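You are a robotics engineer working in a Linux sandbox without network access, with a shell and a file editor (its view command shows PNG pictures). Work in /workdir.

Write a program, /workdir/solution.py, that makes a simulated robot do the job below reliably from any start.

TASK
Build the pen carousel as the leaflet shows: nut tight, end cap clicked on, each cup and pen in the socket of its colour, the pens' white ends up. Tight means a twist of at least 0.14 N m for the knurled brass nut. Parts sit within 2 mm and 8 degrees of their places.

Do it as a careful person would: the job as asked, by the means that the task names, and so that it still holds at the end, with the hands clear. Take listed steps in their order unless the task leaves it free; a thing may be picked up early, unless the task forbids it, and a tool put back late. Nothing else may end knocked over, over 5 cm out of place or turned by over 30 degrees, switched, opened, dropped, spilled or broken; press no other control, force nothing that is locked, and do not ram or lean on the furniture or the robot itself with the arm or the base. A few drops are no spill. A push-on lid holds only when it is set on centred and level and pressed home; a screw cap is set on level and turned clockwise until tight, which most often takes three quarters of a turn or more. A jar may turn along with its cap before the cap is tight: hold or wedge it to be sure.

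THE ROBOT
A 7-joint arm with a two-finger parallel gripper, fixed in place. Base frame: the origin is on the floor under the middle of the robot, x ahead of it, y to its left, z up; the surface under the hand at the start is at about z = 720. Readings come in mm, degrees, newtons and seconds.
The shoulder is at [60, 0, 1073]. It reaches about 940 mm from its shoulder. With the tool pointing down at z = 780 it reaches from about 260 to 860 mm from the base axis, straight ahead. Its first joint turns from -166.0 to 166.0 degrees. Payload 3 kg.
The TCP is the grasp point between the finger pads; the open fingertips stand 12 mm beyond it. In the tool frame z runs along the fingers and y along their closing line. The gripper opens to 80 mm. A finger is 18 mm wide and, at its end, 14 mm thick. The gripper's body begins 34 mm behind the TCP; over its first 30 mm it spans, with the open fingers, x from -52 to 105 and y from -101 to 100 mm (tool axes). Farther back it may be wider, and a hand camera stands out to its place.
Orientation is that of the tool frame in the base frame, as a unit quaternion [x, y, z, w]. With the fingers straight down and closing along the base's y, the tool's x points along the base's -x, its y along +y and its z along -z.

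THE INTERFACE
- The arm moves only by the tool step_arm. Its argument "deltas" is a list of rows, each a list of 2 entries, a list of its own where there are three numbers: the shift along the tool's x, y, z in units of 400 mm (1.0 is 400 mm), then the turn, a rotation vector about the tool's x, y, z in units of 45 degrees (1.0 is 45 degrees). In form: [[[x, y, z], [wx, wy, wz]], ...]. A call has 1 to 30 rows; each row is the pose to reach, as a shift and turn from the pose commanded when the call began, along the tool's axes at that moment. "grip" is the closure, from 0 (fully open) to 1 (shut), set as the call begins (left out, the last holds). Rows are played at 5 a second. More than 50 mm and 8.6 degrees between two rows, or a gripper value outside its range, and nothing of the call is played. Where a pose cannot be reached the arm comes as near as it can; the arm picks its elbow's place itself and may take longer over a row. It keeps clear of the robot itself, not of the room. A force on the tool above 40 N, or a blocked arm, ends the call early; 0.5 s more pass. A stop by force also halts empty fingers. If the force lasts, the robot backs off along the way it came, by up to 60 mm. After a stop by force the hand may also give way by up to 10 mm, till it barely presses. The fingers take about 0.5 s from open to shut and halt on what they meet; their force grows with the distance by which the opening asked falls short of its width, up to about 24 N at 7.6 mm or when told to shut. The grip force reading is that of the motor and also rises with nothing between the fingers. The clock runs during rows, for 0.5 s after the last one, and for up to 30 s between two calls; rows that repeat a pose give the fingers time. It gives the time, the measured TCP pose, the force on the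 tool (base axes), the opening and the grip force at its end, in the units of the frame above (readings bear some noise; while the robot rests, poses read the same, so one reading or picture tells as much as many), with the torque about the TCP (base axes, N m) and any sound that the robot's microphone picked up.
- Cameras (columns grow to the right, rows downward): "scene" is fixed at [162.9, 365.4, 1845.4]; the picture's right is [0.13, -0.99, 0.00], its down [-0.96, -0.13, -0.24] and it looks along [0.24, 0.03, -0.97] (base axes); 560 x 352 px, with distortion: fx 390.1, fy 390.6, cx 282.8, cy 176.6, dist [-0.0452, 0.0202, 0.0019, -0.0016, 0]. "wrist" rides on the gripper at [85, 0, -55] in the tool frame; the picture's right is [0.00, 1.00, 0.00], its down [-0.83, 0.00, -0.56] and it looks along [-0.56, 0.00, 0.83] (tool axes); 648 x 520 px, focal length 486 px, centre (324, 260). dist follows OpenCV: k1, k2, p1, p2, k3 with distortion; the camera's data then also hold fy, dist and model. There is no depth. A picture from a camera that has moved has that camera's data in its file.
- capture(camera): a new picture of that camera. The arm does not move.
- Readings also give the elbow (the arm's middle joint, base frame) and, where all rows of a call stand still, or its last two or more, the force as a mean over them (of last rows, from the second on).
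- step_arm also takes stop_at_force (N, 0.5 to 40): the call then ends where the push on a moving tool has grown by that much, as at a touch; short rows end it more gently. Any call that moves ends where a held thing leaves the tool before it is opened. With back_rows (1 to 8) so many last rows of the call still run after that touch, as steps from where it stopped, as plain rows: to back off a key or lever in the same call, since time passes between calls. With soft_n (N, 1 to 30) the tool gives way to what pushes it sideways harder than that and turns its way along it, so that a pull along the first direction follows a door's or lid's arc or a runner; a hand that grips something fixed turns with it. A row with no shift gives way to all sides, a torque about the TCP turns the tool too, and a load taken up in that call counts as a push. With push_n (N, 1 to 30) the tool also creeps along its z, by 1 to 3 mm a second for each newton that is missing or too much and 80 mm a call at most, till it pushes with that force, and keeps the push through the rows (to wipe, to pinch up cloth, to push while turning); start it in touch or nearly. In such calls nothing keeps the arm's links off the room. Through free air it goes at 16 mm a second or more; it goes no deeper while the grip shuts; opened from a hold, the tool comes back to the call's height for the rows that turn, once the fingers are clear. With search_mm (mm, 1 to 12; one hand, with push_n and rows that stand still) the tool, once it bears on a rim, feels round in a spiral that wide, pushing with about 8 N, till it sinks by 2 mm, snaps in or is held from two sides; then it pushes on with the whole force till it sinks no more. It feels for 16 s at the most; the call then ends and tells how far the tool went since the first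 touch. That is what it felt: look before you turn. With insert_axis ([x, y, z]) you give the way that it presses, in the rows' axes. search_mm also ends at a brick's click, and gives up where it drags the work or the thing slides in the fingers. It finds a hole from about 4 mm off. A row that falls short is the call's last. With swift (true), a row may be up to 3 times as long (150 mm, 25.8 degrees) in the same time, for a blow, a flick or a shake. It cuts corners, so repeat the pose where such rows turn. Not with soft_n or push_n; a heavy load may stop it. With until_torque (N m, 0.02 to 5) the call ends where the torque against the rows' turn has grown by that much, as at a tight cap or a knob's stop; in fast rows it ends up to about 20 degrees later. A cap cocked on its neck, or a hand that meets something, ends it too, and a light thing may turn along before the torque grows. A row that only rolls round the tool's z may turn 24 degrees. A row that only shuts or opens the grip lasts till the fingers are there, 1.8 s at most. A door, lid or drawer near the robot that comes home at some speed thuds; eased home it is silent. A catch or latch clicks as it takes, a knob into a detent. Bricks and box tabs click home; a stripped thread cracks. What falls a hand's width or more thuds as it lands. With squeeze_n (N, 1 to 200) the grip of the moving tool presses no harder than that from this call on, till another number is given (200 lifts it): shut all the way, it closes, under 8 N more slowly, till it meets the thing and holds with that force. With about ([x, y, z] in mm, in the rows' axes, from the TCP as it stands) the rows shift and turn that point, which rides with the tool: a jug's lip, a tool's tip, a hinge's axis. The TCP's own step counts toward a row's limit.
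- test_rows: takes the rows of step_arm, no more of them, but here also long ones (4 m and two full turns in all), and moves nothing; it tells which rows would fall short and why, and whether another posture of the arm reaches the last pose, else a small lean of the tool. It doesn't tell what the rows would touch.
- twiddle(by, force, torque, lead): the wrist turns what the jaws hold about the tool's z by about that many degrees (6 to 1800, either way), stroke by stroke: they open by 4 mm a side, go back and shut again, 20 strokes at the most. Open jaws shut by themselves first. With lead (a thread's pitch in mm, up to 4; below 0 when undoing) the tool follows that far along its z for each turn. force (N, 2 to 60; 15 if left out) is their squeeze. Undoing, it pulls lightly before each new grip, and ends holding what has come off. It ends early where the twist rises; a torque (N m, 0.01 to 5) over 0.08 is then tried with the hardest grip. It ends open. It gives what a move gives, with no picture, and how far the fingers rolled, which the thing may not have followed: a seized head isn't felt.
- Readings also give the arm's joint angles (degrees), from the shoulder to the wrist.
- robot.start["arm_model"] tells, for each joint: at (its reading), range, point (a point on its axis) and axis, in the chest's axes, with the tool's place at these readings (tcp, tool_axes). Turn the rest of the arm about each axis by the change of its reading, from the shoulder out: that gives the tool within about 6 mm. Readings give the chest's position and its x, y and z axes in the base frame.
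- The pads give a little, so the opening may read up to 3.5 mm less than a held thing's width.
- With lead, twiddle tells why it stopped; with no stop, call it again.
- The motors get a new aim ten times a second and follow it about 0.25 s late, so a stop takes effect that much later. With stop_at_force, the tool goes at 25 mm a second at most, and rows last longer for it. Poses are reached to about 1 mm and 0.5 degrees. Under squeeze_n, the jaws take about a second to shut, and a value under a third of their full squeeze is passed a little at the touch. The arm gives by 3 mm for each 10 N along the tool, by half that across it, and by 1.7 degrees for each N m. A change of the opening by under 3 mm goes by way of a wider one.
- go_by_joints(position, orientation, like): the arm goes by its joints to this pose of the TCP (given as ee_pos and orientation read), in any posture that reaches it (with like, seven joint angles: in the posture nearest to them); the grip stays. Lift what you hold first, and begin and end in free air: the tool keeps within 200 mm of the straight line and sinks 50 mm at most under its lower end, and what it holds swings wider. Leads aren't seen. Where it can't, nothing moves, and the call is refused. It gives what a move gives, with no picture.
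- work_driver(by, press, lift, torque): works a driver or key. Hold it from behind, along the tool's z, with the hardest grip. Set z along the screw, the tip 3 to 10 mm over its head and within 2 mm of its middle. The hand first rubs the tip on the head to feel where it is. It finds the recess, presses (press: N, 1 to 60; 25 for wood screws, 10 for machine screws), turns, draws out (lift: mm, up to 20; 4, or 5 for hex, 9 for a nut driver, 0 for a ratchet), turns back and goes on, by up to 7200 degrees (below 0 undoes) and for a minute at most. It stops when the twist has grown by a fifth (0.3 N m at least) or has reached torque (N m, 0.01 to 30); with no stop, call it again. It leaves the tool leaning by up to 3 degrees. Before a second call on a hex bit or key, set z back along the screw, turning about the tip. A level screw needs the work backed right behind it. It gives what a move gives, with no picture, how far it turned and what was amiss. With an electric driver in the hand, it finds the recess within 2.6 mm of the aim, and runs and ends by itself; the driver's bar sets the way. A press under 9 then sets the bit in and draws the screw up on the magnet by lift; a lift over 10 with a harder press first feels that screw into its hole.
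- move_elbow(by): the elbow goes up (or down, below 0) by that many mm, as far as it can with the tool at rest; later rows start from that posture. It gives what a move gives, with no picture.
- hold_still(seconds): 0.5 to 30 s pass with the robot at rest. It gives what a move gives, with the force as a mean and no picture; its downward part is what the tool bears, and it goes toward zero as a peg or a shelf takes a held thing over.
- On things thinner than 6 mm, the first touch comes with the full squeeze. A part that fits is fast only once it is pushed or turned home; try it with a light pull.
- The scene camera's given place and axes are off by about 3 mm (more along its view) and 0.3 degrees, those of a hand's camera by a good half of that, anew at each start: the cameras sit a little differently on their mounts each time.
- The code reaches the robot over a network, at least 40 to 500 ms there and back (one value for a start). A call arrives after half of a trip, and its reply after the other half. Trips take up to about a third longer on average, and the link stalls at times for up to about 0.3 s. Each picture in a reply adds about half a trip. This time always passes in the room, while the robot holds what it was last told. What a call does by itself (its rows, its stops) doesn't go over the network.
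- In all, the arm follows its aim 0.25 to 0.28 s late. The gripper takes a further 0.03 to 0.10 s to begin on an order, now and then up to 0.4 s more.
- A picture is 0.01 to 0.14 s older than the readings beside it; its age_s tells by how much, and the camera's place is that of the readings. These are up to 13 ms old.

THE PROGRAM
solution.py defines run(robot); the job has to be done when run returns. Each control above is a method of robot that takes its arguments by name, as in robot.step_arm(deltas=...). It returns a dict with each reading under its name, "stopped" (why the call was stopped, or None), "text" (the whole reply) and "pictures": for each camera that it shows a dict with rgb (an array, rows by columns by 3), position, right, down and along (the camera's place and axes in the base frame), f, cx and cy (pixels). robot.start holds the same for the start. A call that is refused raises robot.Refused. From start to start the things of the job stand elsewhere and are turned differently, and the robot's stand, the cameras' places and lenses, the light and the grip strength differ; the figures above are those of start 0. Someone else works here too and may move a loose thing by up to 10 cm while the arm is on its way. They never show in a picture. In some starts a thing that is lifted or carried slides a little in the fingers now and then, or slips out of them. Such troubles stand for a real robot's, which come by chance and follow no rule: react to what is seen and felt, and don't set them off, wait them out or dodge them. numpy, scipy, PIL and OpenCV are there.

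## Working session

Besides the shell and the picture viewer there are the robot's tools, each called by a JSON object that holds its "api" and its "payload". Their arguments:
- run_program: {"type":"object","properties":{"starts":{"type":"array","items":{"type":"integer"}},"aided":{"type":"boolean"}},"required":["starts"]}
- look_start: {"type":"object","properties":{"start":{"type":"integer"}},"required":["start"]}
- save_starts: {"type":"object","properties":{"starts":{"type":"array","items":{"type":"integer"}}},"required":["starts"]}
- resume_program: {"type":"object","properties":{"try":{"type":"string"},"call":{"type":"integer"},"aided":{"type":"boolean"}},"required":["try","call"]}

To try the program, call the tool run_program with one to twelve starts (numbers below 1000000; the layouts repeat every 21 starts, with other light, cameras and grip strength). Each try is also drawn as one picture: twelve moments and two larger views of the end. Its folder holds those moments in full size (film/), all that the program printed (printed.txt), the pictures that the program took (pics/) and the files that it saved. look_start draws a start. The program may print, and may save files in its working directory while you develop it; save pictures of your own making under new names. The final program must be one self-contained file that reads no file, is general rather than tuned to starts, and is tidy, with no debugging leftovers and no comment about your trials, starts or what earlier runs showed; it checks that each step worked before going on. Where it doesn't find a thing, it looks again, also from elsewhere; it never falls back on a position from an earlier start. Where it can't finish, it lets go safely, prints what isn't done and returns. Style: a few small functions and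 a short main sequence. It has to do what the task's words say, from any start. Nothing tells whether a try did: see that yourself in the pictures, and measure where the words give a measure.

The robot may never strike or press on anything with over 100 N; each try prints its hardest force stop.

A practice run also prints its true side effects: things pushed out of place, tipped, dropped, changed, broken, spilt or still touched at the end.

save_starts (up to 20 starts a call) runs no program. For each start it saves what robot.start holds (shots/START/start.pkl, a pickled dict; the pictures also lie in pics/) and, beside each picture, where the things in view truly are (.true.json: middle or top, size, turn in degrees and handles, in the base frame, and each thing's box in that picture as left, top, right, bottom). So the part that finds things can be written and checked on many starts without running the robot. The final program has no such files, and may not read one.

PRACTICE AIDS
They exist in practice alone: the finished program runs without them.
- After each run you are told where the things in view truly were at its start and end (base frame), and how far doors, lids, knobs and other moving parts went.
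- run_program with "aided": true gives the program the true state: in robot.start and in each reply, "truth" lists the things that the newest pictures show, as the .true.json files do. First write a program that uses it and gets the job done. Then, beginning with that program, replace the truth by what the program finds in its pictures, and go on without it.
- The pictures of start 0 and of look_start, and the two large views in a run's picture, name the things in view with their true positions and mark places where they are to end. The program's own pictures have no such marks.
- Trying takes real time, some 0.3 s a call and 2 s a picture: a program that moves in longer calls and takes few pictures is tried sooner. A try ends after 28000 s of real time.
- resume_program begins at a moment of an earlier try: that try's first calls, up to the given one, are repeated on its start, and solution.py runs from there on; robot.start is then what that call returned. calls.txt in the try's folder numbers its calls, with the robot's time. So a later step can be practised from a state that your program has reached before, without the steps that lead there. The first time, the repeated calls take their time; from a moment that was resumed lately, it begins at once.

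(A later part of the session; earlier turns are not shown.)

```bash
cd /workdir/dev; f(){ grep -v "PIC\|test None" | sed 's/  */ /g; s/\[ /[/g' | cut -c1-${1:-190}; }; L=../runs/024_start7/log.txt; n=$(grep -an "DROP red cup" $L | cut -d: -f1); tail -n +$n $L | grep -a "DROP\|< examine\|first_in_reach\|touch" | f 170 | head -24; echo; grep -a -B4 "steps farther" ../runs/024_start1/log.txt | head -6 | f; echo; grep -a "DROP\|measure_carousel\|> search" ../runs/024_start0/log.txt | head -22 | f 120; echo;  grep -a -B14 "! take" ../runs/024_start3/log.txt | f
```

```text
 422 DROP red cup 0.29 at [414. 268. 912.]
 453 < examine red cup[562. 507.1 865.6]49.0/119.0 = False middle [550. 493.2 855.4] axis [-0.57 -0.66 -0.48] TRUE [753.0, -53.0, 742.0] yaw -34.0 tilt 90 [0.21, 0.58, 0.
 491 < examine red cup[657.3 504.8 756.9]44.7/111.6 = False middle [643.4 491. 749.2] axis [-0.66 -0.65 -0.37] TRUE [753.0, -53.0, 742.0] yaw -34.0 tilt 90 [0.21, 0.39, 0
 510 < examine red cup[582.2 580.8 752.3]44.6/120.2 = False middle [569.2 568. 741.7] axis [-0.62 -0.61 -0.5 ] TRUE [753.0, -53.0, 742.0] yaw -34.0 tilt 90 [0.22]
 548 < examine red cup[741.7 -70.7 742. ]56.4/90.0 = True middle [753.4 -53.2 742. ] axis [0.55 0.83 0. ] TRUE [753.0, -53.0, 742.0] yaw -34.0 tilt 90 [0.02, 0.47, 0.57, 
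 552 < first_in_reach = [763.1 -38.5 742. ]roll60tilt-0.0 clear [37.0] 
 560 . step14 {'stop_at_force': 8} [762.8, -38.5, 754.7] F[0.4, 0.5, 0.4] w56.0 j18 stopped in row 14: touch
 585 < examine red cup[741.9 -70.6 742. ]56.3/90.0 = True middle [753.6 -53.2 742. ] axis [0.55 0.83 0. ] TRUE [753.0, -53.0, 742.0] yaw -34.0 tilt 90 [0.61, 0.47, 0.54, 
 589 < first_in_reach = [753.6 -53.2 742. ]roll61tilt-0.0 clear [37.0] 
 597 . step14 {'stop_at_force': 8} [751.8, -53.2, 754.7] F[-0.5, 1.4, 1.7] w56.0 j18 stopped in row 14: touch
 622 < examine red cup[741.9 -70.7 742. ]56.3/90.0 = True middle [753.5 -53.2 742. ] axis [0.55 0.83 0. ] TRUE [753.0, -53.0, 742.0] yaw -34.0 tilt 90 [0.65, 0.49, 0.51, 
 626 < first_in_reach = [743.7 -67.9 742. ]roll62tilt-0.0 clear [37.0] 
 634 . step14 {'stop_at_force': 8} [741.0, -69.8, 755.0] F[-0.9, -0.4, 1.0] w56.2 j17 stopped in row 14: touch
 659 < examine red cup[741.9 -70.8 742. ]56.3/90.0 = True middle [753.5 -53.3 742. ] axis [0.56 0.83 0. ] TRUE [753.0, -53.0, 742.0] yaw -34.0 tilt 90 [0.64, 0.52, 0.45, 
 663 < first_in_reach = [763.3 -38.6 742. ]roll59tilt-15.0 clear [37.0] 
 671 . step13 {'stop_at_force': 8} [762.4, -38.3, 756.7] F[-0.6, 0.1, 1.1] w55.9 j18 stopped in row 12: touch
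 696 < examine red cup[742.1 -70.3 742. ]56.5/90.0 = True middle [753.7 -52.8 742. ] axis [0.55 0.83 0. ] TRUE [753.0, -53.0, 742.0] yaw -34.0 tilt 90 [0.62, 0.52, 0.48, 
 700 < first_in_reach = [763.4 -38.1 742. ]roll60tilt15.0 clear [37.0] 
 708 . step14 {'stop_at_force': 8} [762.2, -37.9, 754.6] F[-1.4, 1.3, 1.4] w56.0 j4 stopped in row 14: touch
 732 < examine red cup[742.1 -70.7 742. ]56.3/90.0 = True middle [753.8 -53.2 742. ] axis [0.56 0.83 0. ] TRUE [753.0, -53.0, 742.0] yaw -34.0 tilt 90 [0.67, 0.46, 0.48, 
 736 < first_in_reach = [753.8 -53.2 742. ]roll61tilt15.0 clear [37.0] 
 743 . step14 {'stop_at_force': 8} [752.7, -53.6, 756.8] F[-0.7, -0.3, 0.8] w55.8 j11 stopped in row 13: touch
 768 < examine red cup[741.7 -70.7 742. ]56.4/90.0 = True middle [753.3 -53.2 742. ] axis [0.55 0.83 0. ] TRUE [753.0, -53.0, 742.0] yaw -34.0 tilt 90 [0.69, 0.48, 0.46, 
 772 < first_in_reach = [753.3 -53.2 742. ]roll61tilt-15.0 clear [37.0] 

 133 < first_in_reach = [439.1 505.1 817.5]roll22tilt0.4 clear [37.0] 
 133 < best_way = [217.50,21.21] 
 134 . step6 [435.4, 186.8, 909.6] F[-0.1, -0.3, -0.3] w32.3 j4 
 134 DROP sleeve 0.03 at [436. 205. 909.]
 134 ! insert Refused('row 1 steps farther than a row can; nothing moved')
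 134 ! fit Refused('row 1 steps farther than a row can; nothing moved')

 69 DROP bearing 0.11 at [302. 493. 877.]
 73 > search bearing[392.2 545.7 860.1]83.7/0.2 t=127
 104 < measure_carousel = False foot[415. 559. 720.]0.0/0.0 [0.02]
 104 > search foot[415. 559. 720.]0.0/0.0 t=171
 132 < measure_carousel = True foot[496.9 562.8 720. ]0.0/0.0 [0.78]
 134 < measure_carousel = True foot[497.1 562.8 720. ]0.0/0.0 [0.75]
 141 < measure_carousel = True foot[496.9 562.8 720. ]0.0/0.0 [0.83]
 154 DROP turntable 0.21 at [350. 665. 932.]
 158 > search turntable[444. 606.1 866.1]-130.1/0.2 t=240
 189 < measure_carousel = True foot[496.9 562.6 720. ]0.0/0.0 [0.85]
 203 < measure_carousel = True foot[496.9 562.6 720. ]0.0/0.0 
 205 < measure_carousel = True foot[496.9 562.6 720. ]0.0/0.0 
 212 < measure_carousel = True turntable[496.4 563. 744. ]-135.0/0.0 [0.88, 0.88, 0.9]
 224 DROP sleeve 0.72 at [498. 535. 920.]
 228 > search sleeve[496.7 565.2 873. ]74.9/0.4 t=345
 308 < measure_carousel = True turntable[496.7 562.6 744. ]-135.0/0.2 [0.9, 0.9, 0.91]
 367 < measure_carousel = True turntable[496.3 562.6 744. ]-135.0/0.2 [0.89, 0.89, 0.9]
 372 < measure_carousel = True turntable[496.3 562.7 744. ]-135.0/0.2 [0.91, 0.91, 0.91]
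 379 < measure_carousel = True turntable[496.8 563.4 744. ]-135.3/0.2 [0.85, 0.85, 0.91]
 394 < measure_carousel = True turntable[496.4 563. 744. ]-135.3/0.2 [0.86, 0.86, 0.91]
 396 < measure_carousel = True turntable[496.5 563.1 744. ]-135.3/0.2 [0.91, 0.91, 0.91]
 403 < measure_carousel = True turntable[496.6 562.7 744. ]-135.5/0.2 [0.91, 0.91, 0.92]

 307 > pick sleeve[731. 93.6 737. ]-65.1/90.0 t=458
 308 < first_in_reach = [749.5 53.7 737.3]roll-70tilt47.0 clear [7.2] 
 309 . step21 {'grip': 0.0} [740.4, 72.4, 1052.3] F[0.8, -0.4, 1.5] w79.7 j0 
 310 . step2 {'grip': 0.0} [749.8, 54.0, 1051.6] F[-0.2, 0.8, 1.0] w79.7 j0 
 311 . step6 [751.8, 53.5, 883.2] F[0.2, -0.1, 1.1] w79.7 j0 
 312 < measure sleeve[730.6 92.5 737. ]-65.0/90.0 = True [0.72, 0.72]
 312 < locate sleeve[730.6 92.5 737. ]-65.0/90.0 = True 
 313 . step5 {'grip': 0.43} [748.6, 52.7, 780.4] F[0.3, -0.3, -0.6] w46.0 j-1 
 314 < measure sleeve[731.3 92.8 737. ]-64.9/90.0 = True [0.73, 0.73]
 315 . step2 [749.1, 53.5, 775.4] F[0.7, -0.2, -0.6] w46.0 j-1 
 316 . step12 {'stop_at_force': 8} [751.0, 52.9, 749.0] F[-0.3, 1.6, 4.4] w46.0 j-1 stopped in row 12: touch
 316 ! take Trouble("something is in the fingers' way")
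```

View /workdir/runs/024_start7/film.png

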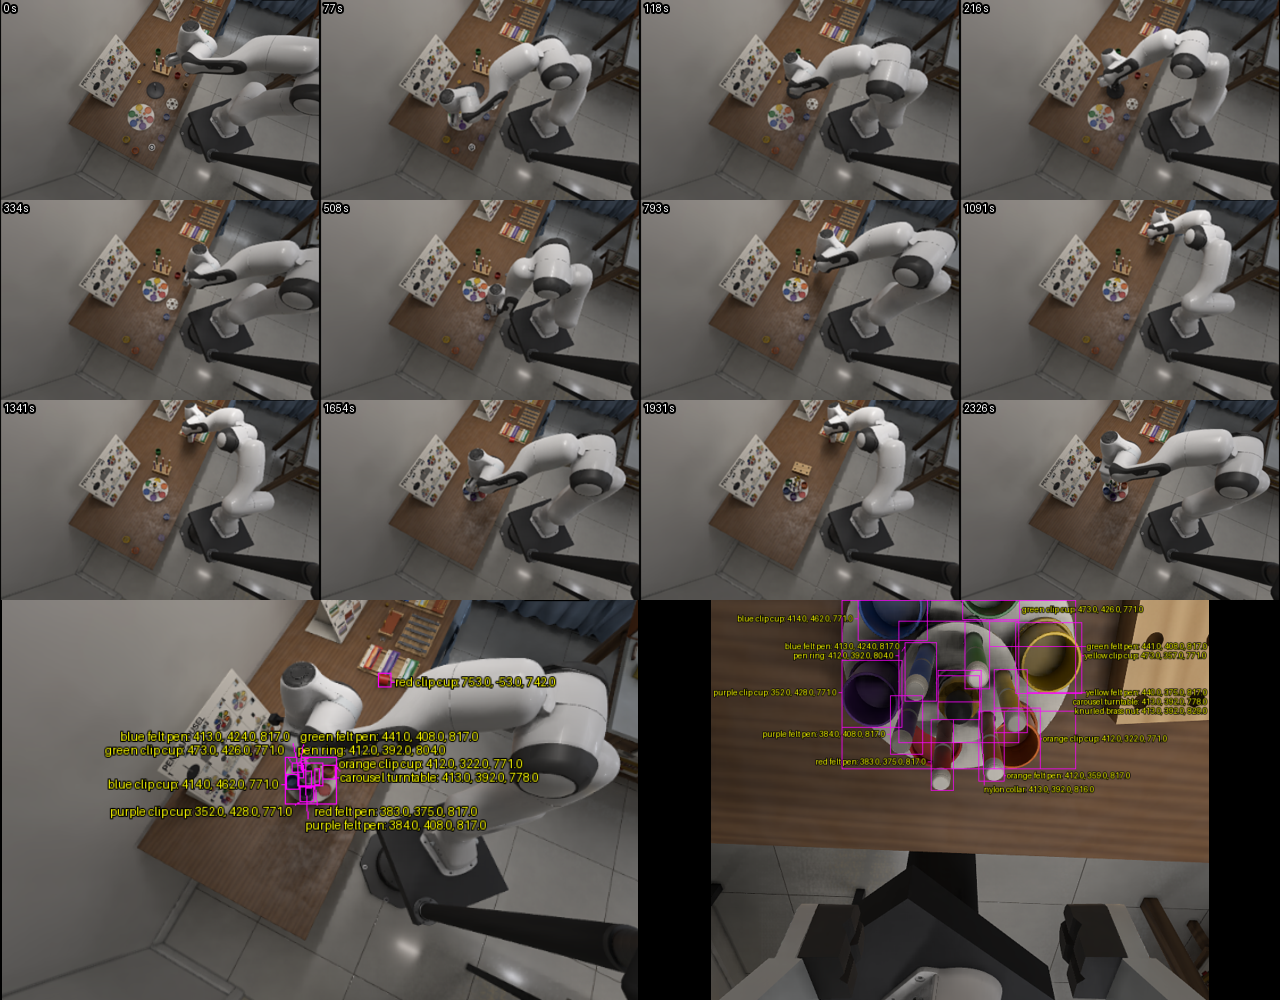

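```bash
cd /workdir && wc -l src/* && cat src/a_kit.py src/b_vision.py
```

```text
  249 src/a_kit.py
  561 src/b_vision.py
  249 src/c_arm.py
  365 src/d_bench.py
  495 src/e_job.py
   74 src/z_dev.py
 1993 total
"""Builds the pen carousel: finds the parts with the wrist camera and fits them in the leaflet's order.

Lengths are in mm and angles in degrees. A pose is a 4 x 4 matrix in the base frame; a part's
origin is the middle of its underside, and its z runs up its axis.
"""
import itertools
import re
from dataclasses import dataclass, field
from functools import cached_property

import cv2
import numpy as np
from scipy import ndimage
from scipy.optimize import least_squares, linear_sum_assignment
from scipy.spatial import ConvexHull
from scipy.spatial.transform import Rotation

TABLE = 720.0
SHOULDER = np.array([60.0, 0.0, 1073.0])
X, Y, Z = np.eye(3)
COLOURS = ("red", "orange", "yellow", "green", "blue", "purple")  # anticlockwise on the turntable


# ---------------------------------------------------------------- geometry

def pose(position=(0, 0, 0), turn=(0, 0, 0)):
    """The pose with this position and rotation vector, or a stack of them."""
    rotation = Rotation.from_rotvec(np.asarray(turn, float), degrees=True).as_matrix()
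    m = np.zeros(rotation.shape[:-2] + (4, 4))
    m[..., :3, :3], m[..., :3, 3], m[..., 3, 3] = rotation, position, 1
    return m


def apply(m, points):
    return np.asarray(points, float) @ m[:3, :3].T + m[:3, 3]


def heading(angle):
    return np.array([np.cos(np.radians(angle)), np.sin(np.radians(angle)), 0.0])


def angle_of(vector):
    return np.degrees(np.arctan2(vector[1], vector[0]))


def direction(lean, angle):
    return np.sin(np.radians(lean)) * heading(angle) + np.cos(np.radians(lean)) * Z


def lean_of(vector):
    return np.degrees(np.arctan2(np.hypot(*vector[:2]), vector[2]))


def wrap(angle):
    return (angle + 180) % 360 - 180


def motion_between(before, after):
    """The shift and turn in the table's plane that best takes some points to others."""
    a, b = ((points - points.mean(0)) @ (1, 1j, 0) for points in (before, after))
    return pose(after.mean(0), np.angle(b @ a.conj(), deg=True) * Z) @ pose(-before.mean(0))


def raised(m, by):
    return pose(by * Z) @ m


def sixfold(distance, *sizes):
    return [(*(distance * heading(60 * k))[:2], *sizes) for k in range(6)]


# ---------------------------------------------------------------- the kit

@dataclass
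class Shape:
    """What a kind of part looks like, in its own frame."""
    body: list                                  # stacked cylinders: radius, bottom, top
    rims: list                                  # circular edges on the axis: height, radius
    marks: list                                 # coloured annuli: tint, height, inner and outer radius
    walls: list = field(default_factory=list)   # cylinders whose sides show: radius, bottom, top
    lines: list = field(default_factory=list)   # further circular edges: x, y, height, radius
    hexes: list = field(default_factory=list)   # hexagonal edges: height, half width across flats
    bosses: list = field(default_factory=list)  # cylinders that show only in outline: x, y, radius, bottom, top
    skin: str = ""                              # its tint from any side, if that tells it from the rest
    leans: range = range(0, 181, 30)            # angles at which it may come to rest after a fall
    reversible: bool = False                    # fits either way up
    width: float = 0.0                          # between the fingers
    hold: float = 0.0                           # height of the TCP above the underside when gripped
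    ledge: float = 0.0                          # height of the surface under the fingertips then
    mouth: float = 0.0                          # height above the table at which it meets its place
    seat: float = 0.0                           # height of the underside above the table when fitted

    @property
    def radius(self):
        return max(r for r, _, _ in self.body)

    @property
    def height(self):
        return max(top for _, _, top in self.body)

    @property
    def flat(self):
        """Too wide to come to rest on its side. Such a part's turn about its axis is measured, too."""
        return self.radius > 40


def underside(radius):
    return [(0, 0, 0, radius)]


SHAPES = {
    "turntable": Shape(
        [(97.7, 0, 6), (11, 6, 68)], [(6, 97.7)], [("pale", 6, 0, 96), ("vivid", 13, 50, 90)],
        lines=[(0, 0, 68, 4.35)], bosses=sixfold(70, 25.35, 6, 13.8) + sixfold(33, 9.5, 6, 11.8),
        leans=range(0, 25, 6), width=22, hold=69, mouth=128, seat=24),
    "foot": Shape(
        [(70, 0, 8), (4, 8, 128)], [(8, 70)], [("dark", 10, 0, 67)], walls=[(4, 30, 124)]),
    "ring": Shape(
        [(44, 0, 6), (17, 6, 16)], [(6, 44)], [("pale", 6, 0, 43)],
        lines=sixfold(33, 6, 6.6), hexes=[(16, 11.3)],
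        leans=range(0, 41, 10), width=35, ledge=6, mouth=92, seat=76),
    "bearing": Shape(
        [(22, 0, 10)], [(10, 22), (10.3, 17.9), (10.3, 9)], [("grey", 10, 6, 21), ("dark", 10, 10, 17)],
        walls=[(22, 1, 9)], skin="grey", leans=range(0, 91, 15),
        reversible=True, width=44, mouth=128, seat=14),
    "cup": Shape(
        [(22, 0, 42)], [(42, 22), (42, 20)], [("own", 42, 20, 22), ("own", 38, 0, 21)],
        walls=[(22, 2, 40)], lines=underside(22), skin="own", width=44, hold=40, mouth=38, seat=30),
    "nut": Shape(
        [(13.7, 0, 14)], [(14, 13.7), (13.3, 4.35)], [("brass", 14, 6, 13)],
        walls=[(13.7, 1, 13)], lines=underside(13.6), skin="brass",
        leans=range(0, 91, 30), reversible=True, width=27.5, mouth=128, seat=102.5),
    "collar": Shape(
        [(15, 0, 9)], [(8.5, 15), (8.2, 4.35)], [("grey", 9, 6, 14), ("wood", 5, 19, 23)],
        walls=[(15, 1, 8)], lines=[(0, 0, 0.4, 15), (0, 0, 0.8, 4.35)], skin="grey",
        leans=range(0, 91, 18), reversible=True, width=30, mouth=128, seat=92),
    "sleeve": Shape(
        [(17, 0, 46)], [(45.5, 17), (45.5, 13.1)], [("wood", 46, 14, 16), ("wood", 20, 0, 16)],
        walls=[(17, 2, 44)], lines=underside(17), skin="light wood",
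        leans=range(0, 91, 30), reversible=True, width=34, hold=46, mouth=92, seat=30),
    "cap": Shape(
        [(9, 0, 14), (4, 14, 19)], [(15.3, 8.1)], [("dark", 15, 0, 7), ("wood", 12, 14, 19)],
        walls=[(9, 1, 13)], lines=underside(9), skin="dark", width=18, hold=15, mouth=128, seat=118),
    "pen": Shape(
        [(6, 0, 133.4), (4.3, 133.4, 135)], [(133.4, 5.8)], [("pale", 133, 0, 4), ("not pale", 133, 8, 11)],
        walls=[(6, 10, 120)], lines=[(0, 0, z, 6) for z in (0, 92.5, 95, 126)], skin="own",
        width=12, hold=128, mouth=82, seat=30),
}
PEN_BAND, PEN_END = 93.5, 126.0     # where a pen's silver band is, and where its white end begins
BLOCK_HEIGHT = 37.0
PEN_IN_BLOCK = 8.0      # height of a pen's tip above the table
LEAFLET_WIDTH = 420.0

TINTS = {               # hue, saturation, and brightness relative to the table's
    "red": ((-15, 11), (0.35, 1), (0.15, 9)),
    "orange": ((11, 31), (0.6, 1), (0.2, 9)),
    "yellow": ((35, 65), (0.5, 1), (0.2, 9)),
    "green": ((85, 165), (0.25, 1), (0.1, 9)),
    "blue": ((200, 245), (0.3, 1), (0.1, 9)),
    "purple": ((252, 305), (0.25, 1), (0.1, 9)),
    "brass": ((33, 66), (0.17, 1), (0.3, 9)),
    "wood": ((12, 42), (0.17, 0.66), (0.15, 9)),
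    "light wood": ((12, 45), (0.12, 0.55), (1.25, 9)),
    "vivid": ((-20, 340), (0.35, 1), (0.1, 9)),
    "grey": ((-20, 340), (0, 0.22), (0, 9)),
    "dark": ((-20, 340), (0, 0.27), (0, 0.95)),
    "pale": ((-20, 340), (0, 0.22), (0.95, 9)),
}
WOOD = np.array([1.0, 0.775, 0.59])     # the table's colour in white light
PEN_HUES = dict(zip(COLOURS, (3, 21, 54, 132, -141, -108)))     # counted round the table's colour, which pens mirror


@dataclass(eq=False)
class Part:
    kind: str
    colour: str = ""
    pose: np.ndarray = None
    fitted: bool = False

    @property
    def name(self):
        return f"{self.colour} {self.kind}".strip()

    @property
    def shape(self):
        return SHAPES[self.kind]

    @property
    def place(self):
        return self.pose[:3, 3]

    @property
    def axis(self):
        return self.pose[:3, 2]

    @property
    def middle(self):
        return self.place + self.shape.height / 2 * self.axis

    @property
    def upright(self):
        return lean_of(self.axis) < 9

    @property
    def standing(self):
        return self.upright and abs(self.place[2] - self.rest) < 3

    @property
    def top(self):
        return max(column[4] for column in self.columns())

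    @property
    def rest(self):
        """Height of the underside while the part stands where it belongs."""
        return TABLE + (self.shape.seat if self.fitted else PEN_IN_BLOCK * (self.kind == "pen"))

    def span(self, tool):
        """Its width between the fingers of a hand in this pose."""
        return self.shape.height if abs(self.axis @ tool[:3, 1]) > 0.7 else self.shape.width

    def tint(self, name):
        return self.colour if name == "own" else name

    def columns(self):
        """The part as upright cylinders: x, y, radius, bottom, top."""
        columns = []
        for radius, bottom, top in self.shape.body:
            if abs(self.axis[2]) > 0.999:
                heights = sorted(self.place[2] + self.axis[2] * np.array([bottom, top]))
                columns.append((*(self.place + (bottom + top) / 2 * self.axis)[:2], radius, *heights))
                continue
            count = int((top - bottom) / radius) + 1
            half = radius * np.hypot(*self.axis[:2]) + (top - bottom) / count / 2 * abs(self.axis[2])
            for along in np.linspace(bottom, top, 2 * count + 1)[1::2]:
                x, y, z = self.place + along * self.axis
                columns.append((x, y, radius * (1.1 - 0.1 * abs(self.axis[2])), z - half, z + half))
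        return columns

    def sockets(self):
        return [(*apply(self.pose, (x, y, 0))[:2], radius, self.place[2] + bottom, self.place[2] + top)
                for x, y, radius, bottom, top in self.shape.bosses]

    def lay(self, middle, axis):
        """Gives the part this middle and axis, with its y level."""
        self.pose = pose(middle, angle_of(axis) * Z) @ pose(turn=lean_of(axis) * Y) @ pose(-self.shape.height / 2 * Z)


def columns_of(parts):
    return [column for part in parts for column in part.columns()]


# ---------------------------------------------------------------- pictures

def finger_boxes(opening):
    """The fingers as boxes in the tool frame: lowest and highest corner."""
    half = opening / 2
    one = [((-10, half, -5), (10, half + 15, 12.5)), ((-11, half + 8, -13), (11, half + 21, -5)),
           ((-11, half + 11, -34), (11, half + 27, -13))]
    return one + [((a[0], -b[1], a[2]), (b[0], -a[1], b[2])) for a, b in one]


def box_points(box, step=1000.0):
    """Points on a box's surface, its corners among them."""
    axes = [np.linspace(a, b, int(np.ceil((b - a) / step)) + 1) for a, b in zip(*box)]
    grid = np.stack(np.meshgrid(*axes), -1).reshape(-1, 3)
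    return grid[((grid == box[0]) | (grid == box[1])).any(1)]


def unobstructed(points, eye, columns):
    """Which points the eye sees past these upright cylinders."""
    seen, ray = np.ones(len(points), bool), eye - points
    for x, y, radius, bottom, top in columns:
        enter, leave = np.sort([np.clip((z - points[:, 2]) / ray[:, 2], 0, 1) for z in (bottom + 0.2, top - 0.2)], 0)
        offset = points[:, :2] - (x, y)
        nearest = np.clip(-(offset * ray[:, :2]).sum(1) / (ray[:, :2] ** 2).sum(1), enter, leave)
        seen &= (leave <= enter) | (np.linalg.norm(offset + nearest[:, None] * ray[:, :2], axis=1) > radius - 0.2)
    return seen


def to_hsv(rgb):
    hue, saturation, value = cv2.split(cv2.cvtColor(rgb.astype(np.float32), cv2.COLOR_RGB2HSV))
    return (hue + 20) % 360 - 20, saturation, value


def grain(image):
    """Edge direction per pixel as (cos 2a, sin 2a), fading to zero where there is no clear edge."""
    level = np.log(image + 25)
    gx, gy = (cv2.Sobel(level, cv2.CV_32F, dx, 1 - dx, scale=1 / 8) for dx in (1, 0))
    xx, yy, xy = (cv2.GaussianBlur((a * b).sum(2), (0, 0), 0.7) for a, b in ((gx, gx), (gy, gy), (gx, gy)))
    return np.dstack([xx - yy, 2 * xy]) / (xx + yy + 0.05 ** 2)[..., None]


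def camera_pose(picture):
    axes = np.transpose([picture[axis] for axis in ("right", "down", "along")])
    return pose(picture["position"], Rotation.from_matrix(axes).as_rotvec(degrees=True))


class Optics:
    """What is learnt about the wrist camera: its colour cast and how it really sits on its mount."""

    def __init__(self, to_tool):
        self.to_tool = to_tool
        self.gains = np.ones(3)
        self.mount = np.zeros(6)

    def balance(self, views):
        pixels = np.vstack([view.raw[::4, ::4].reshape(-1, 3) for view in views])
        hue, saturation, _ = (channel[0] for channel in to_hsv(pixels[None]))
        wood = pixels[(hue > 10) & (hue < 40) & (saturation > 0.28) & (saturation < 0.7)]
        self.gains = WOOD / np.median(wood / wood[:, :1], axis=0)


class View:
    """One picture of the wrist camera."""

    def __init__(self, picture, opening, optics):
        self.raw = np.asarray(picture["rgb"])
        self.lens = np.array([[picture["f"], 0, picture["cx"]], [0, picture["f"], picture["cy"]], [0, 0, 1]])
        self.nominal = camera_pose(picture)
        self.opening, self.optics = opening, optics
        self.tints, self.sighted = {}, {}

    @property
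    def tool(self):
        return self.nominal @ self.optics.to_tool

    @property
    def camera(self):
        return self.nominal @ pose(self.optics.mount[:3], self.optics.mount[3:])

    def project(self, points):
        q = apply(np.linalg.inv(self.camera), points) @ self.lens.T
        return q[..., :2] / np.maximum(q[..., 2:], 1)

    @cached_property
    def image(self):
        burnt = self.raw.max(2, keepdims=True) > 250
        return cv2.GaussianBlur((self.raw * np.where(burnt, 1, self.optics.gains)).astype(np.float32), (0, 0), 0.7)

    @cached_property
    def paleness(self):
        return self.image.min(2)

    @cached_property
    def grain(self):
        return grain(self.image)

    @cached_property
    def clear(self):
        """The pixels that the fingers leave free."""
        mask = np.pad(np.ones(np.subtract(self.raw.shape[:2], 2), np.uint8), 1)
        for box in finger_boxes(self.opening):
            mask[self.silhouette(apply(self.tool, box_points(box)))] = 0
        return cv2.erode(mask, np.ones((7, 7), np.uint8)).astype(np.float32)

    @cached_property
    def hsv(self):
        hue, saturation, value = to_hsv(self.image)
        wood = (hue > 15) & (hue < 36) & (saturation > 0.25) & (saturation < 0.6)
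        return hue, saturation, value / np.median(value[wood] if wood.mean() > 0.02 else value)

    def tint(self, name):
        if name.startswith("not "):
            return self.clear - self.tint(name[4:])
< truncated lines 373-539 >
...nts.append(apothem * (heading(angle) + np.outer(np.linspace(-0.4, 0.4, 5), along)) + z * Z)
            tangents.append(np.tile(along, (5, 1)))
    return apply(part.pose, np.vstack(points)), np.vstack(tangents) @ part.pose[:3, :3].T


def visible_outline(parts, view, others):
    """The same for several parts, without what they, the others or the fingers hide."""
    points, tangents = [], []
    for part in parts:
        p, t = outline(part, view)
        blockers = columns_of(other for other in parts if other is not part)
        blockers += [(x, y, r + 1.5, low - 1, high + 1) for x, y, r, low, high in columns_of(others)]
        seen = view.shows(p, blockers) & faces(part, p, view)
        if part.kind == "pen" and part.upright:
            seen &= p[:, 2] > TABLE + BLOCK_HEIGHT
        points.append(p[seen])
        tangents.append(t[seen])
    return np.vstack(points), np.vstack(tangents)


def faces(part, points, view):
    """Which points the part itself doesn't hide, however it is tilted."""
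    inward = np.linalg.inv(part.pose)
    local, eye = apply(inward, points), apply(inward, view.camera[:3, 3])
    solids = [(0, 0, radius, bottom, top - 0.6) for radius, bottom, top in part.shape.body] + part.shape.bosses
    return unobstructed(local, eye, solids)


def normals(view, points, tangents):
    """Where the points lie in the picture, and the direction across their edges there."""
    pixels = view.project(points)
    along = view.project(points + 0.1 * tangents) - pixels
    along /= np.linalg.norm(along, axis=-1, keepdims=True) + 1e-9
    return pixels, along[..., ::-1] * (1, -1)


def match(view, points, tangents, layer):
    """How well the picture's edge runs along the given one at each point (-1 to 1)."""
    pixels, across = normals(view, points, tangents)
    (dx, dy), (cos, sin) = np.moveaxis(across, -1, 0), np.moveaxis(view.sample(layer, pixels), -1, 0)
    return cos * (dx * dx - dy * dy) + sin * 2 * dx * dy


def agreement(views, parts, others=(), least=16):
    """How well the pictures show the parts' edges where they should be (-1 to 1), less if few points are in view."""
    edges = [(view, *visible_outline(parts, view, others)) for view in views]
    matches = np.concatenate([match(view, p, t, view.grain) for view, p, t in edges if len(p)] + [[]])
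    return matches.sum() / max(len(matches), least)


def nearest_edges(view, layer, points, tangents, window):
    """The picture's edge beside each point, within a window of some pixels: place, normal, strength."""
    pixels, across = normals(view, points, tangents)
    steps = np.arange(-window - 1, window + 1.01, 0.25)
    profile = 0
    for shift in (-1, 0, 1):
        spots = pixels[:, None] + steps[:, None] * across[:, None] + shift * (across[:, ::-1] * (1, -1))[:, None]
        profile += np.atleast_3d(cv2.remap(layer, spots.astype(np.float32), None, cv2.INTER_CUBIC)) / 3
    slope = np.linalg.norm(profile[:, 4:] - profile[:, :-4], axis=2)
    before, here, after, steps = slope[:, :-2], slope[:, 1:-1], slope[:, 2:], steps[3:-3]
    merit = ((here >= before) & (here > after)) * here * np.exp(-0.5 * (steps / window) ** 2)
    at = (np.arange(len(points)), merit.argmax(1))
    offset = steps[at[1]] + 0.125 * (before - after)[at] / np.minimum((before - 2 * here + after)[at], -1e-6)
    return pixels + np.clip(offset, -window, window)[:, None] * across, across, merit[at]


def shifted(frame, twist):
    """The motion, in the base frame, of a shift and turn along a frame's axes."""
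    return frame @ pose(twist[..., :3], twist[..., 3:]) @ np.linalg.inv(frame)


def refine(views, parts, frame, spread, others=(), windows=(5, 3, 2, 1.5), mount_spread=(0,) * 6):
    """Moves the parts, as one body, till their edges lie on those in the pictures.

    The spreads say how far the body may be off along and about the frame's axes, and the camera on its mount.
    """
    optics = views[0].optics
    spread = np.r_[spread, mount_spread]
    free, change = spread > 0, np.zeros(12)
    first_poses, first_mount = [part.pose for part in parts], optics.mount
    for window in windows:
        undo, pairs = np.linalg.inv(shifted(frame, change[:6])), []
        for view in views:
            points, tangents = visible_outline(parts, view, others)
            if len(points):
                layer = view.paleness if parts[0].shape.bosses else view.image
                pixels, across, strength = nearest_edges(view, layer, points, tangents, window)
                pairs.append((view, apply(undo, points), pixels, across * (strength > 4)[:, None]))

        def misfit(values):
            change[free] = values
            optics.mount, motion = first_mount + change[6:], shifted(frame, change[:6])
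            gaps = [((view.project(apply(motion, points)) - pixels) * across).sum(1)
                    for view, points, pixels, across in pairs]
            gaps = np.concatenate(gaps + [[]]) / (window / 3)
            return np.r_[gaps / np.sqrt(1 + gaps ** 2), values / spread[free]]

        misfit(least_squares(misfit, change[free], x_scale=spread[free], max_nfev=8).x)
        for part, first in zip(parts, first_poses):
            part.pose = shifted(frame, change[:6]) @ first


def scan(views, parts, frame, ranges, others=(), blur=1.0):
    """Moves the parts, as one body, to the best of all shifts and turns along the frame's axes in the ranges."""
    motions = shifted(frame, np.stack(np.meshgrid(*ranges), -1).reshape(-1, 6))
    turns, scores, count = motions[:, :3, :3].swapaxes(1, 2), np.zeros(len(motions)), 0
    for view in views:
        points, tangents = (edge[::len(edge) // 90 + 1] for edge in visible_outline(parts, view, others))
        if len(points):
            layer = cv2.GaussianBlur(view.grain, (0, 0), blur)
            scores += match(view, points @ turns + motions[:, None, :3, 3], tangents @ turns, layer).sum(1)
            count += len(points)
    for part in parts:
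        part.pose = motions[scores.argmax()] @ part.pose
    return scores.max() / max(count, 16)


def track(view, part, frame, spread, ranges, others):
    """Measures a part that may have shifted within the ranges along the frame's axes, and returns its agreement."""
    expected, fits = part.pose, []
    for moved in (False, True):
        part.pose = expected
        if moved:
            scan([view], [part], frame, ranges, others, 2)
            if part.kind == "ring":
                orient([view], part, others)
        refine([view], [part], frame, spread, others, (6, 4, 2.5, 2))
        fits.append((agreement([view], [part], others) - 0.06 * moved, part.pose))
    score, part.pose = max(fits, key=lambda fit: fit[0])
    return score


def socket_turn(views, turntable, others=()):
    """By how much the turntable's pose must turn for its coloured sockets to lie on those in the pictures."""
    angles, votes = np.arange(360.0), np.zeros(360)
    spots = [(70 + r * np.cos(a), r * np.sin(a), 13.5) for r in (15, 24) for a in np.arange(0, 6.28, 0.35)]
    points = np.vstack([apply(turntable.pose @ pose(turn=angle * Z), spots) for angle in angles])
    for view in views:
        seen, pixels = view.shows(points, columns_of(others)), view.project(points)
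        for k, colour in enumerate(COLOURS):
            votes += np.roll((view.sample(view.tint(colour), pixels) * seen).reshape(360, -1).sum(1), -60 * k)
    return angles[votes.argmax()]


def white_end_shows(views, pen):
    end = apply(pen.pose, [(0, 0, pen.shape.height)])
    return any(view.sample(view.tint("grey"), view.project(end))[0] > 0.5 for view in views)


def pen_hue(views, pen, others):
    """The hue of an upright pen's near side, to compare with PEN_HUES."""
    total = np.zeros(3)
    for view in views:
        front = pen.shape.radius * heading(angle_of(view.camera[:3, 3] - pen.place))
        points = pen.place + front + np.outer(np.linspace(0.28, 0.88, 20) * pen.shape.height, Z)
        seen = view.shows(points, [(x, y, r + 2, *ends) for x, y, r, *ends in columns_of(others)])
        if seen.sum() > 5:
            pixels = view.project(points[seen])
            colour = np.median(view.sample(view.image, pixels), axis=0)
            total += (colour / colour.sum() - WOOD / WOOD.sum()) * np.linalg.norm(pixels[0] - pixels[-1])
    red, green, blue = total
    return angle_of((red - (green + blue) / 2, 0.866 * (green - blue)))


# ---------------------------------------------------------------- finding what has fallen

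ANYHOW = (5, 5, 5, 10, 10, 0)       # spreads of a thing that may lie at any angle, along its own axes


def perches(views, part, centre, reach):
    """Where the middle may be of a part that lies roughly level, be it on other things; the likeliest first."""
    marks = [mark for mark in part.shape.marks if mark[2] < part.shape.radius]
    half = int((reach + part.shape.radius) / CELL)
    corner, size, found = np.asarray(centre[:2]) - half * CELL, 2 * half + 1, []
    for base in TABLE + np.arange(0, 97, 6):
        scores = sum((rims_showing(view, part, base, corner, size) + 0.1)
                     * marks_showing(view, part, base, corner, size, marks) for view in views)
        found += [(*peak, base + part.shape.height / 2) for peak in peaks(scores, corner, 6)]
    found = np.array(sorted(found, reverse=True))[:, 1:]
    return [p for i, p in enumerate(found) if np.all(np.linalg.norm((found[:i] - p)[:, :2], axis=1) > 20)]


def clouds(views, tint, centre, reach, columns, allowed, cell=3.0):
    """Clouds of allowed points near the centre that have the tint in most views, the largest first.

    The columns are things already known; where they or the background have the tint themselves, they don't count.
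    """
    size, heights = int(2 * reach / cell), np.arange(TABLE + 4, TABLE + 170, cell)
    corner = np.asarray(centre[:2]) - reach
    hits, looks = np.zeros((2, len(heights), size, size), np.float32)
    for view in views:
        tinted, counted = view.tint(tint), view.clear.copy()
        regions = [view.silhouette(np.vstack([circle(radius + 2)[0] + (x, y, z) for z in (bottom - 1, top + 1)]))
                   for x, y, radius, bottom, top in columns]
        for inside in regions + [~view.ground(lambda points: allowed(points + 5 * Z))]:
            if tinted[inside].sum() > 0.3 * view.clear[inside].sum():
                counted[inside] = 0
        hits += [view.flatten(tinted * counted, z, corner, (size, size), cell) for z in heights]
        looks += [view.flatten(counted, z, corner, (size, size), cell) for z in heights]
    share = ndimage.uniform_filter(hits / (looks + min(0.2 * len(views), 1)), 3)
    layer, row, column = np.nonzero(share > 0.25)
    points, share = np.c_[corner + cell * np.c_[column, row], heights[layer]], share[layer, row, column]
    keep = allowed(points)
    for x, y, radius, _, top in columns:
        keep &= (np.hypot(*(points[:, :2] - (x, y)).T) > radius) | (points[:, 2] > top)
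    solid = np.zeros(hits.shape, bool)
    solid[layer, row, column] = keep & (share > 0.7 * share[keep].max(initial=0))
    labels = ndimage.label(ndimage.binary_dilation(solid, iterations=3))[0][layer, row, column]
    labels *= solid[layer, row, column]
    return sorted((points[labels == label] for label in set(labels) - {0}), key=len, reverse=True)


def attitudes(part, cloud):
    """The directions that the axis of a part in this cloud of points may have."""
    if part.kind == "pen":
        return np.linalg.svd(cloud - cloud.mean(0), full_matrices=False)[2][:1]
    leans = part.shape.leans
    return [direction(lean, angle) for lean in leans
            for angle in np.linspace(0, 360, int(1 + 500 * np.sin(np.radians(lean)) / leans.step), endpoint=False)]


def fit_to_cloud(views, part, cloud, others):
    """Gives the part the pose near a cloud of points that best explains the pictures' edges."""
    across, guesses = np.arange(-12, 12.1, 3), []
    centre = (np.percentile(cloud, 3, axis=0) + np.percentile(cloud, 97, axis=0)) / 2
    for axis in attitudes(part, cloud):
        part.lay(centre, axis)
        score = scan(views, [part], pose(centre), (across, across, np.arange(-24, 13, 4), 0, 0, 0), others, 2.5)
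        guesses.append((score, part.pose))
    fits = []
    for _, part.pose in sorted(guesses, key=lambda guess: -guess[0])[:4]:
        fits.append((settle(views, part, others), part.pose))
    return max(fits, key=lambda fit: fit[0])


def align_pen(views, pen, others):
    """Slides and flips a pen along its axis till its colour and its white end lie on those in the pictures."""
    shifts, own = np.arange(-120.0, 121), np.arange(pen.shape.height + 1)
    points, colour, white = pen.middle + np.outer(shifts, pen.axis), 0, 0
    for view in views:
        front = np.cross(pen.axis, np.cross(view.camera[:3, 3] - pen.middle, pen.axis))
        surface = points + pen.shape.radius * front / np.linalg.norm(front)
        seen, pixels = view.shows(surface, columns_of(others)), view.project(surface)
        colour += seen * (view.sample(view.tint(pen.colour), pixels) - 0.25)
        white += seen * view.sample(view.tint("grey"), pixels)
    coloured = (own < PEN_END) & (abs(own - PEN_BAND) > 2)
    scores = [np.correlate(colour, coloured[::way]) + np.correlate(white, ~coloured[::way]) for way in (1, -1)]
    flipped, first = np.unravel_index(np.argmax(scores), np.shape(scores))
    pen.lay(points[first] + pen.shape.height / 2 * pen.axis, pen.axis * (-1 if flipped else 1))


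def orient(views, part, others):
    """Finds what a part's outline leaves open: how the turntable or the ring is turned, or which way a pen points."""
    if part.kind == "turntable":
        part.pose = part.pose @ pose(turn=socket_turn(views, part, others) * Z)
    if part.kind == "ring":
        scan(views, [part], part.pose, (0, 0, 0, 0, 0, np.arange(-30, 30, 2)), others, 2)
    if part.kind == "pen":
        align_pen(views, part, others)
        scan(views, [part], part.pose, (0, 0, np.arange(-6, 7), 0, 0, 0), others)


def settle(views, part, others):
    """Measures a part that may lie at any angle, and returns its agreement with the pictures.

    One that lies or stands on the table is put exactly so.
    """
    shape = part.shape
    to_middle, spread = pose(shape.height / 2 * Z), ANYHOW[:5] + (10 * shape.flat,)
    refine(views, [part], part.pose @ to_middle, spread, others, (8, 5, 3))
    orient(views, part, others)
    refine(views, [part], part.pose @ to_middle, spread, others)
    (x, y, z), axis = part.middle, part.axis * (-1 if shape.reversible and part.axis[2] < 0 else 1)
    if lean_of(axis) < 6 and abs(z - shape.height / 2 - part.rest) < 2:
        part.pose = pose((x, y, part.rest), angle_of(part.pose[:, 0]) * Z)
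    elif abs(axis[2]) * shape.height < 5 and abs(z - shape.radius - TABLE) < 2.5:
        part.lay((x, y, TABLE + shape.radius), axis * (1, 1, 0))
    elif not shape.flat:
        part.lay((x, y, z), axis)
    return agreement(views, [part], others, 50)
```

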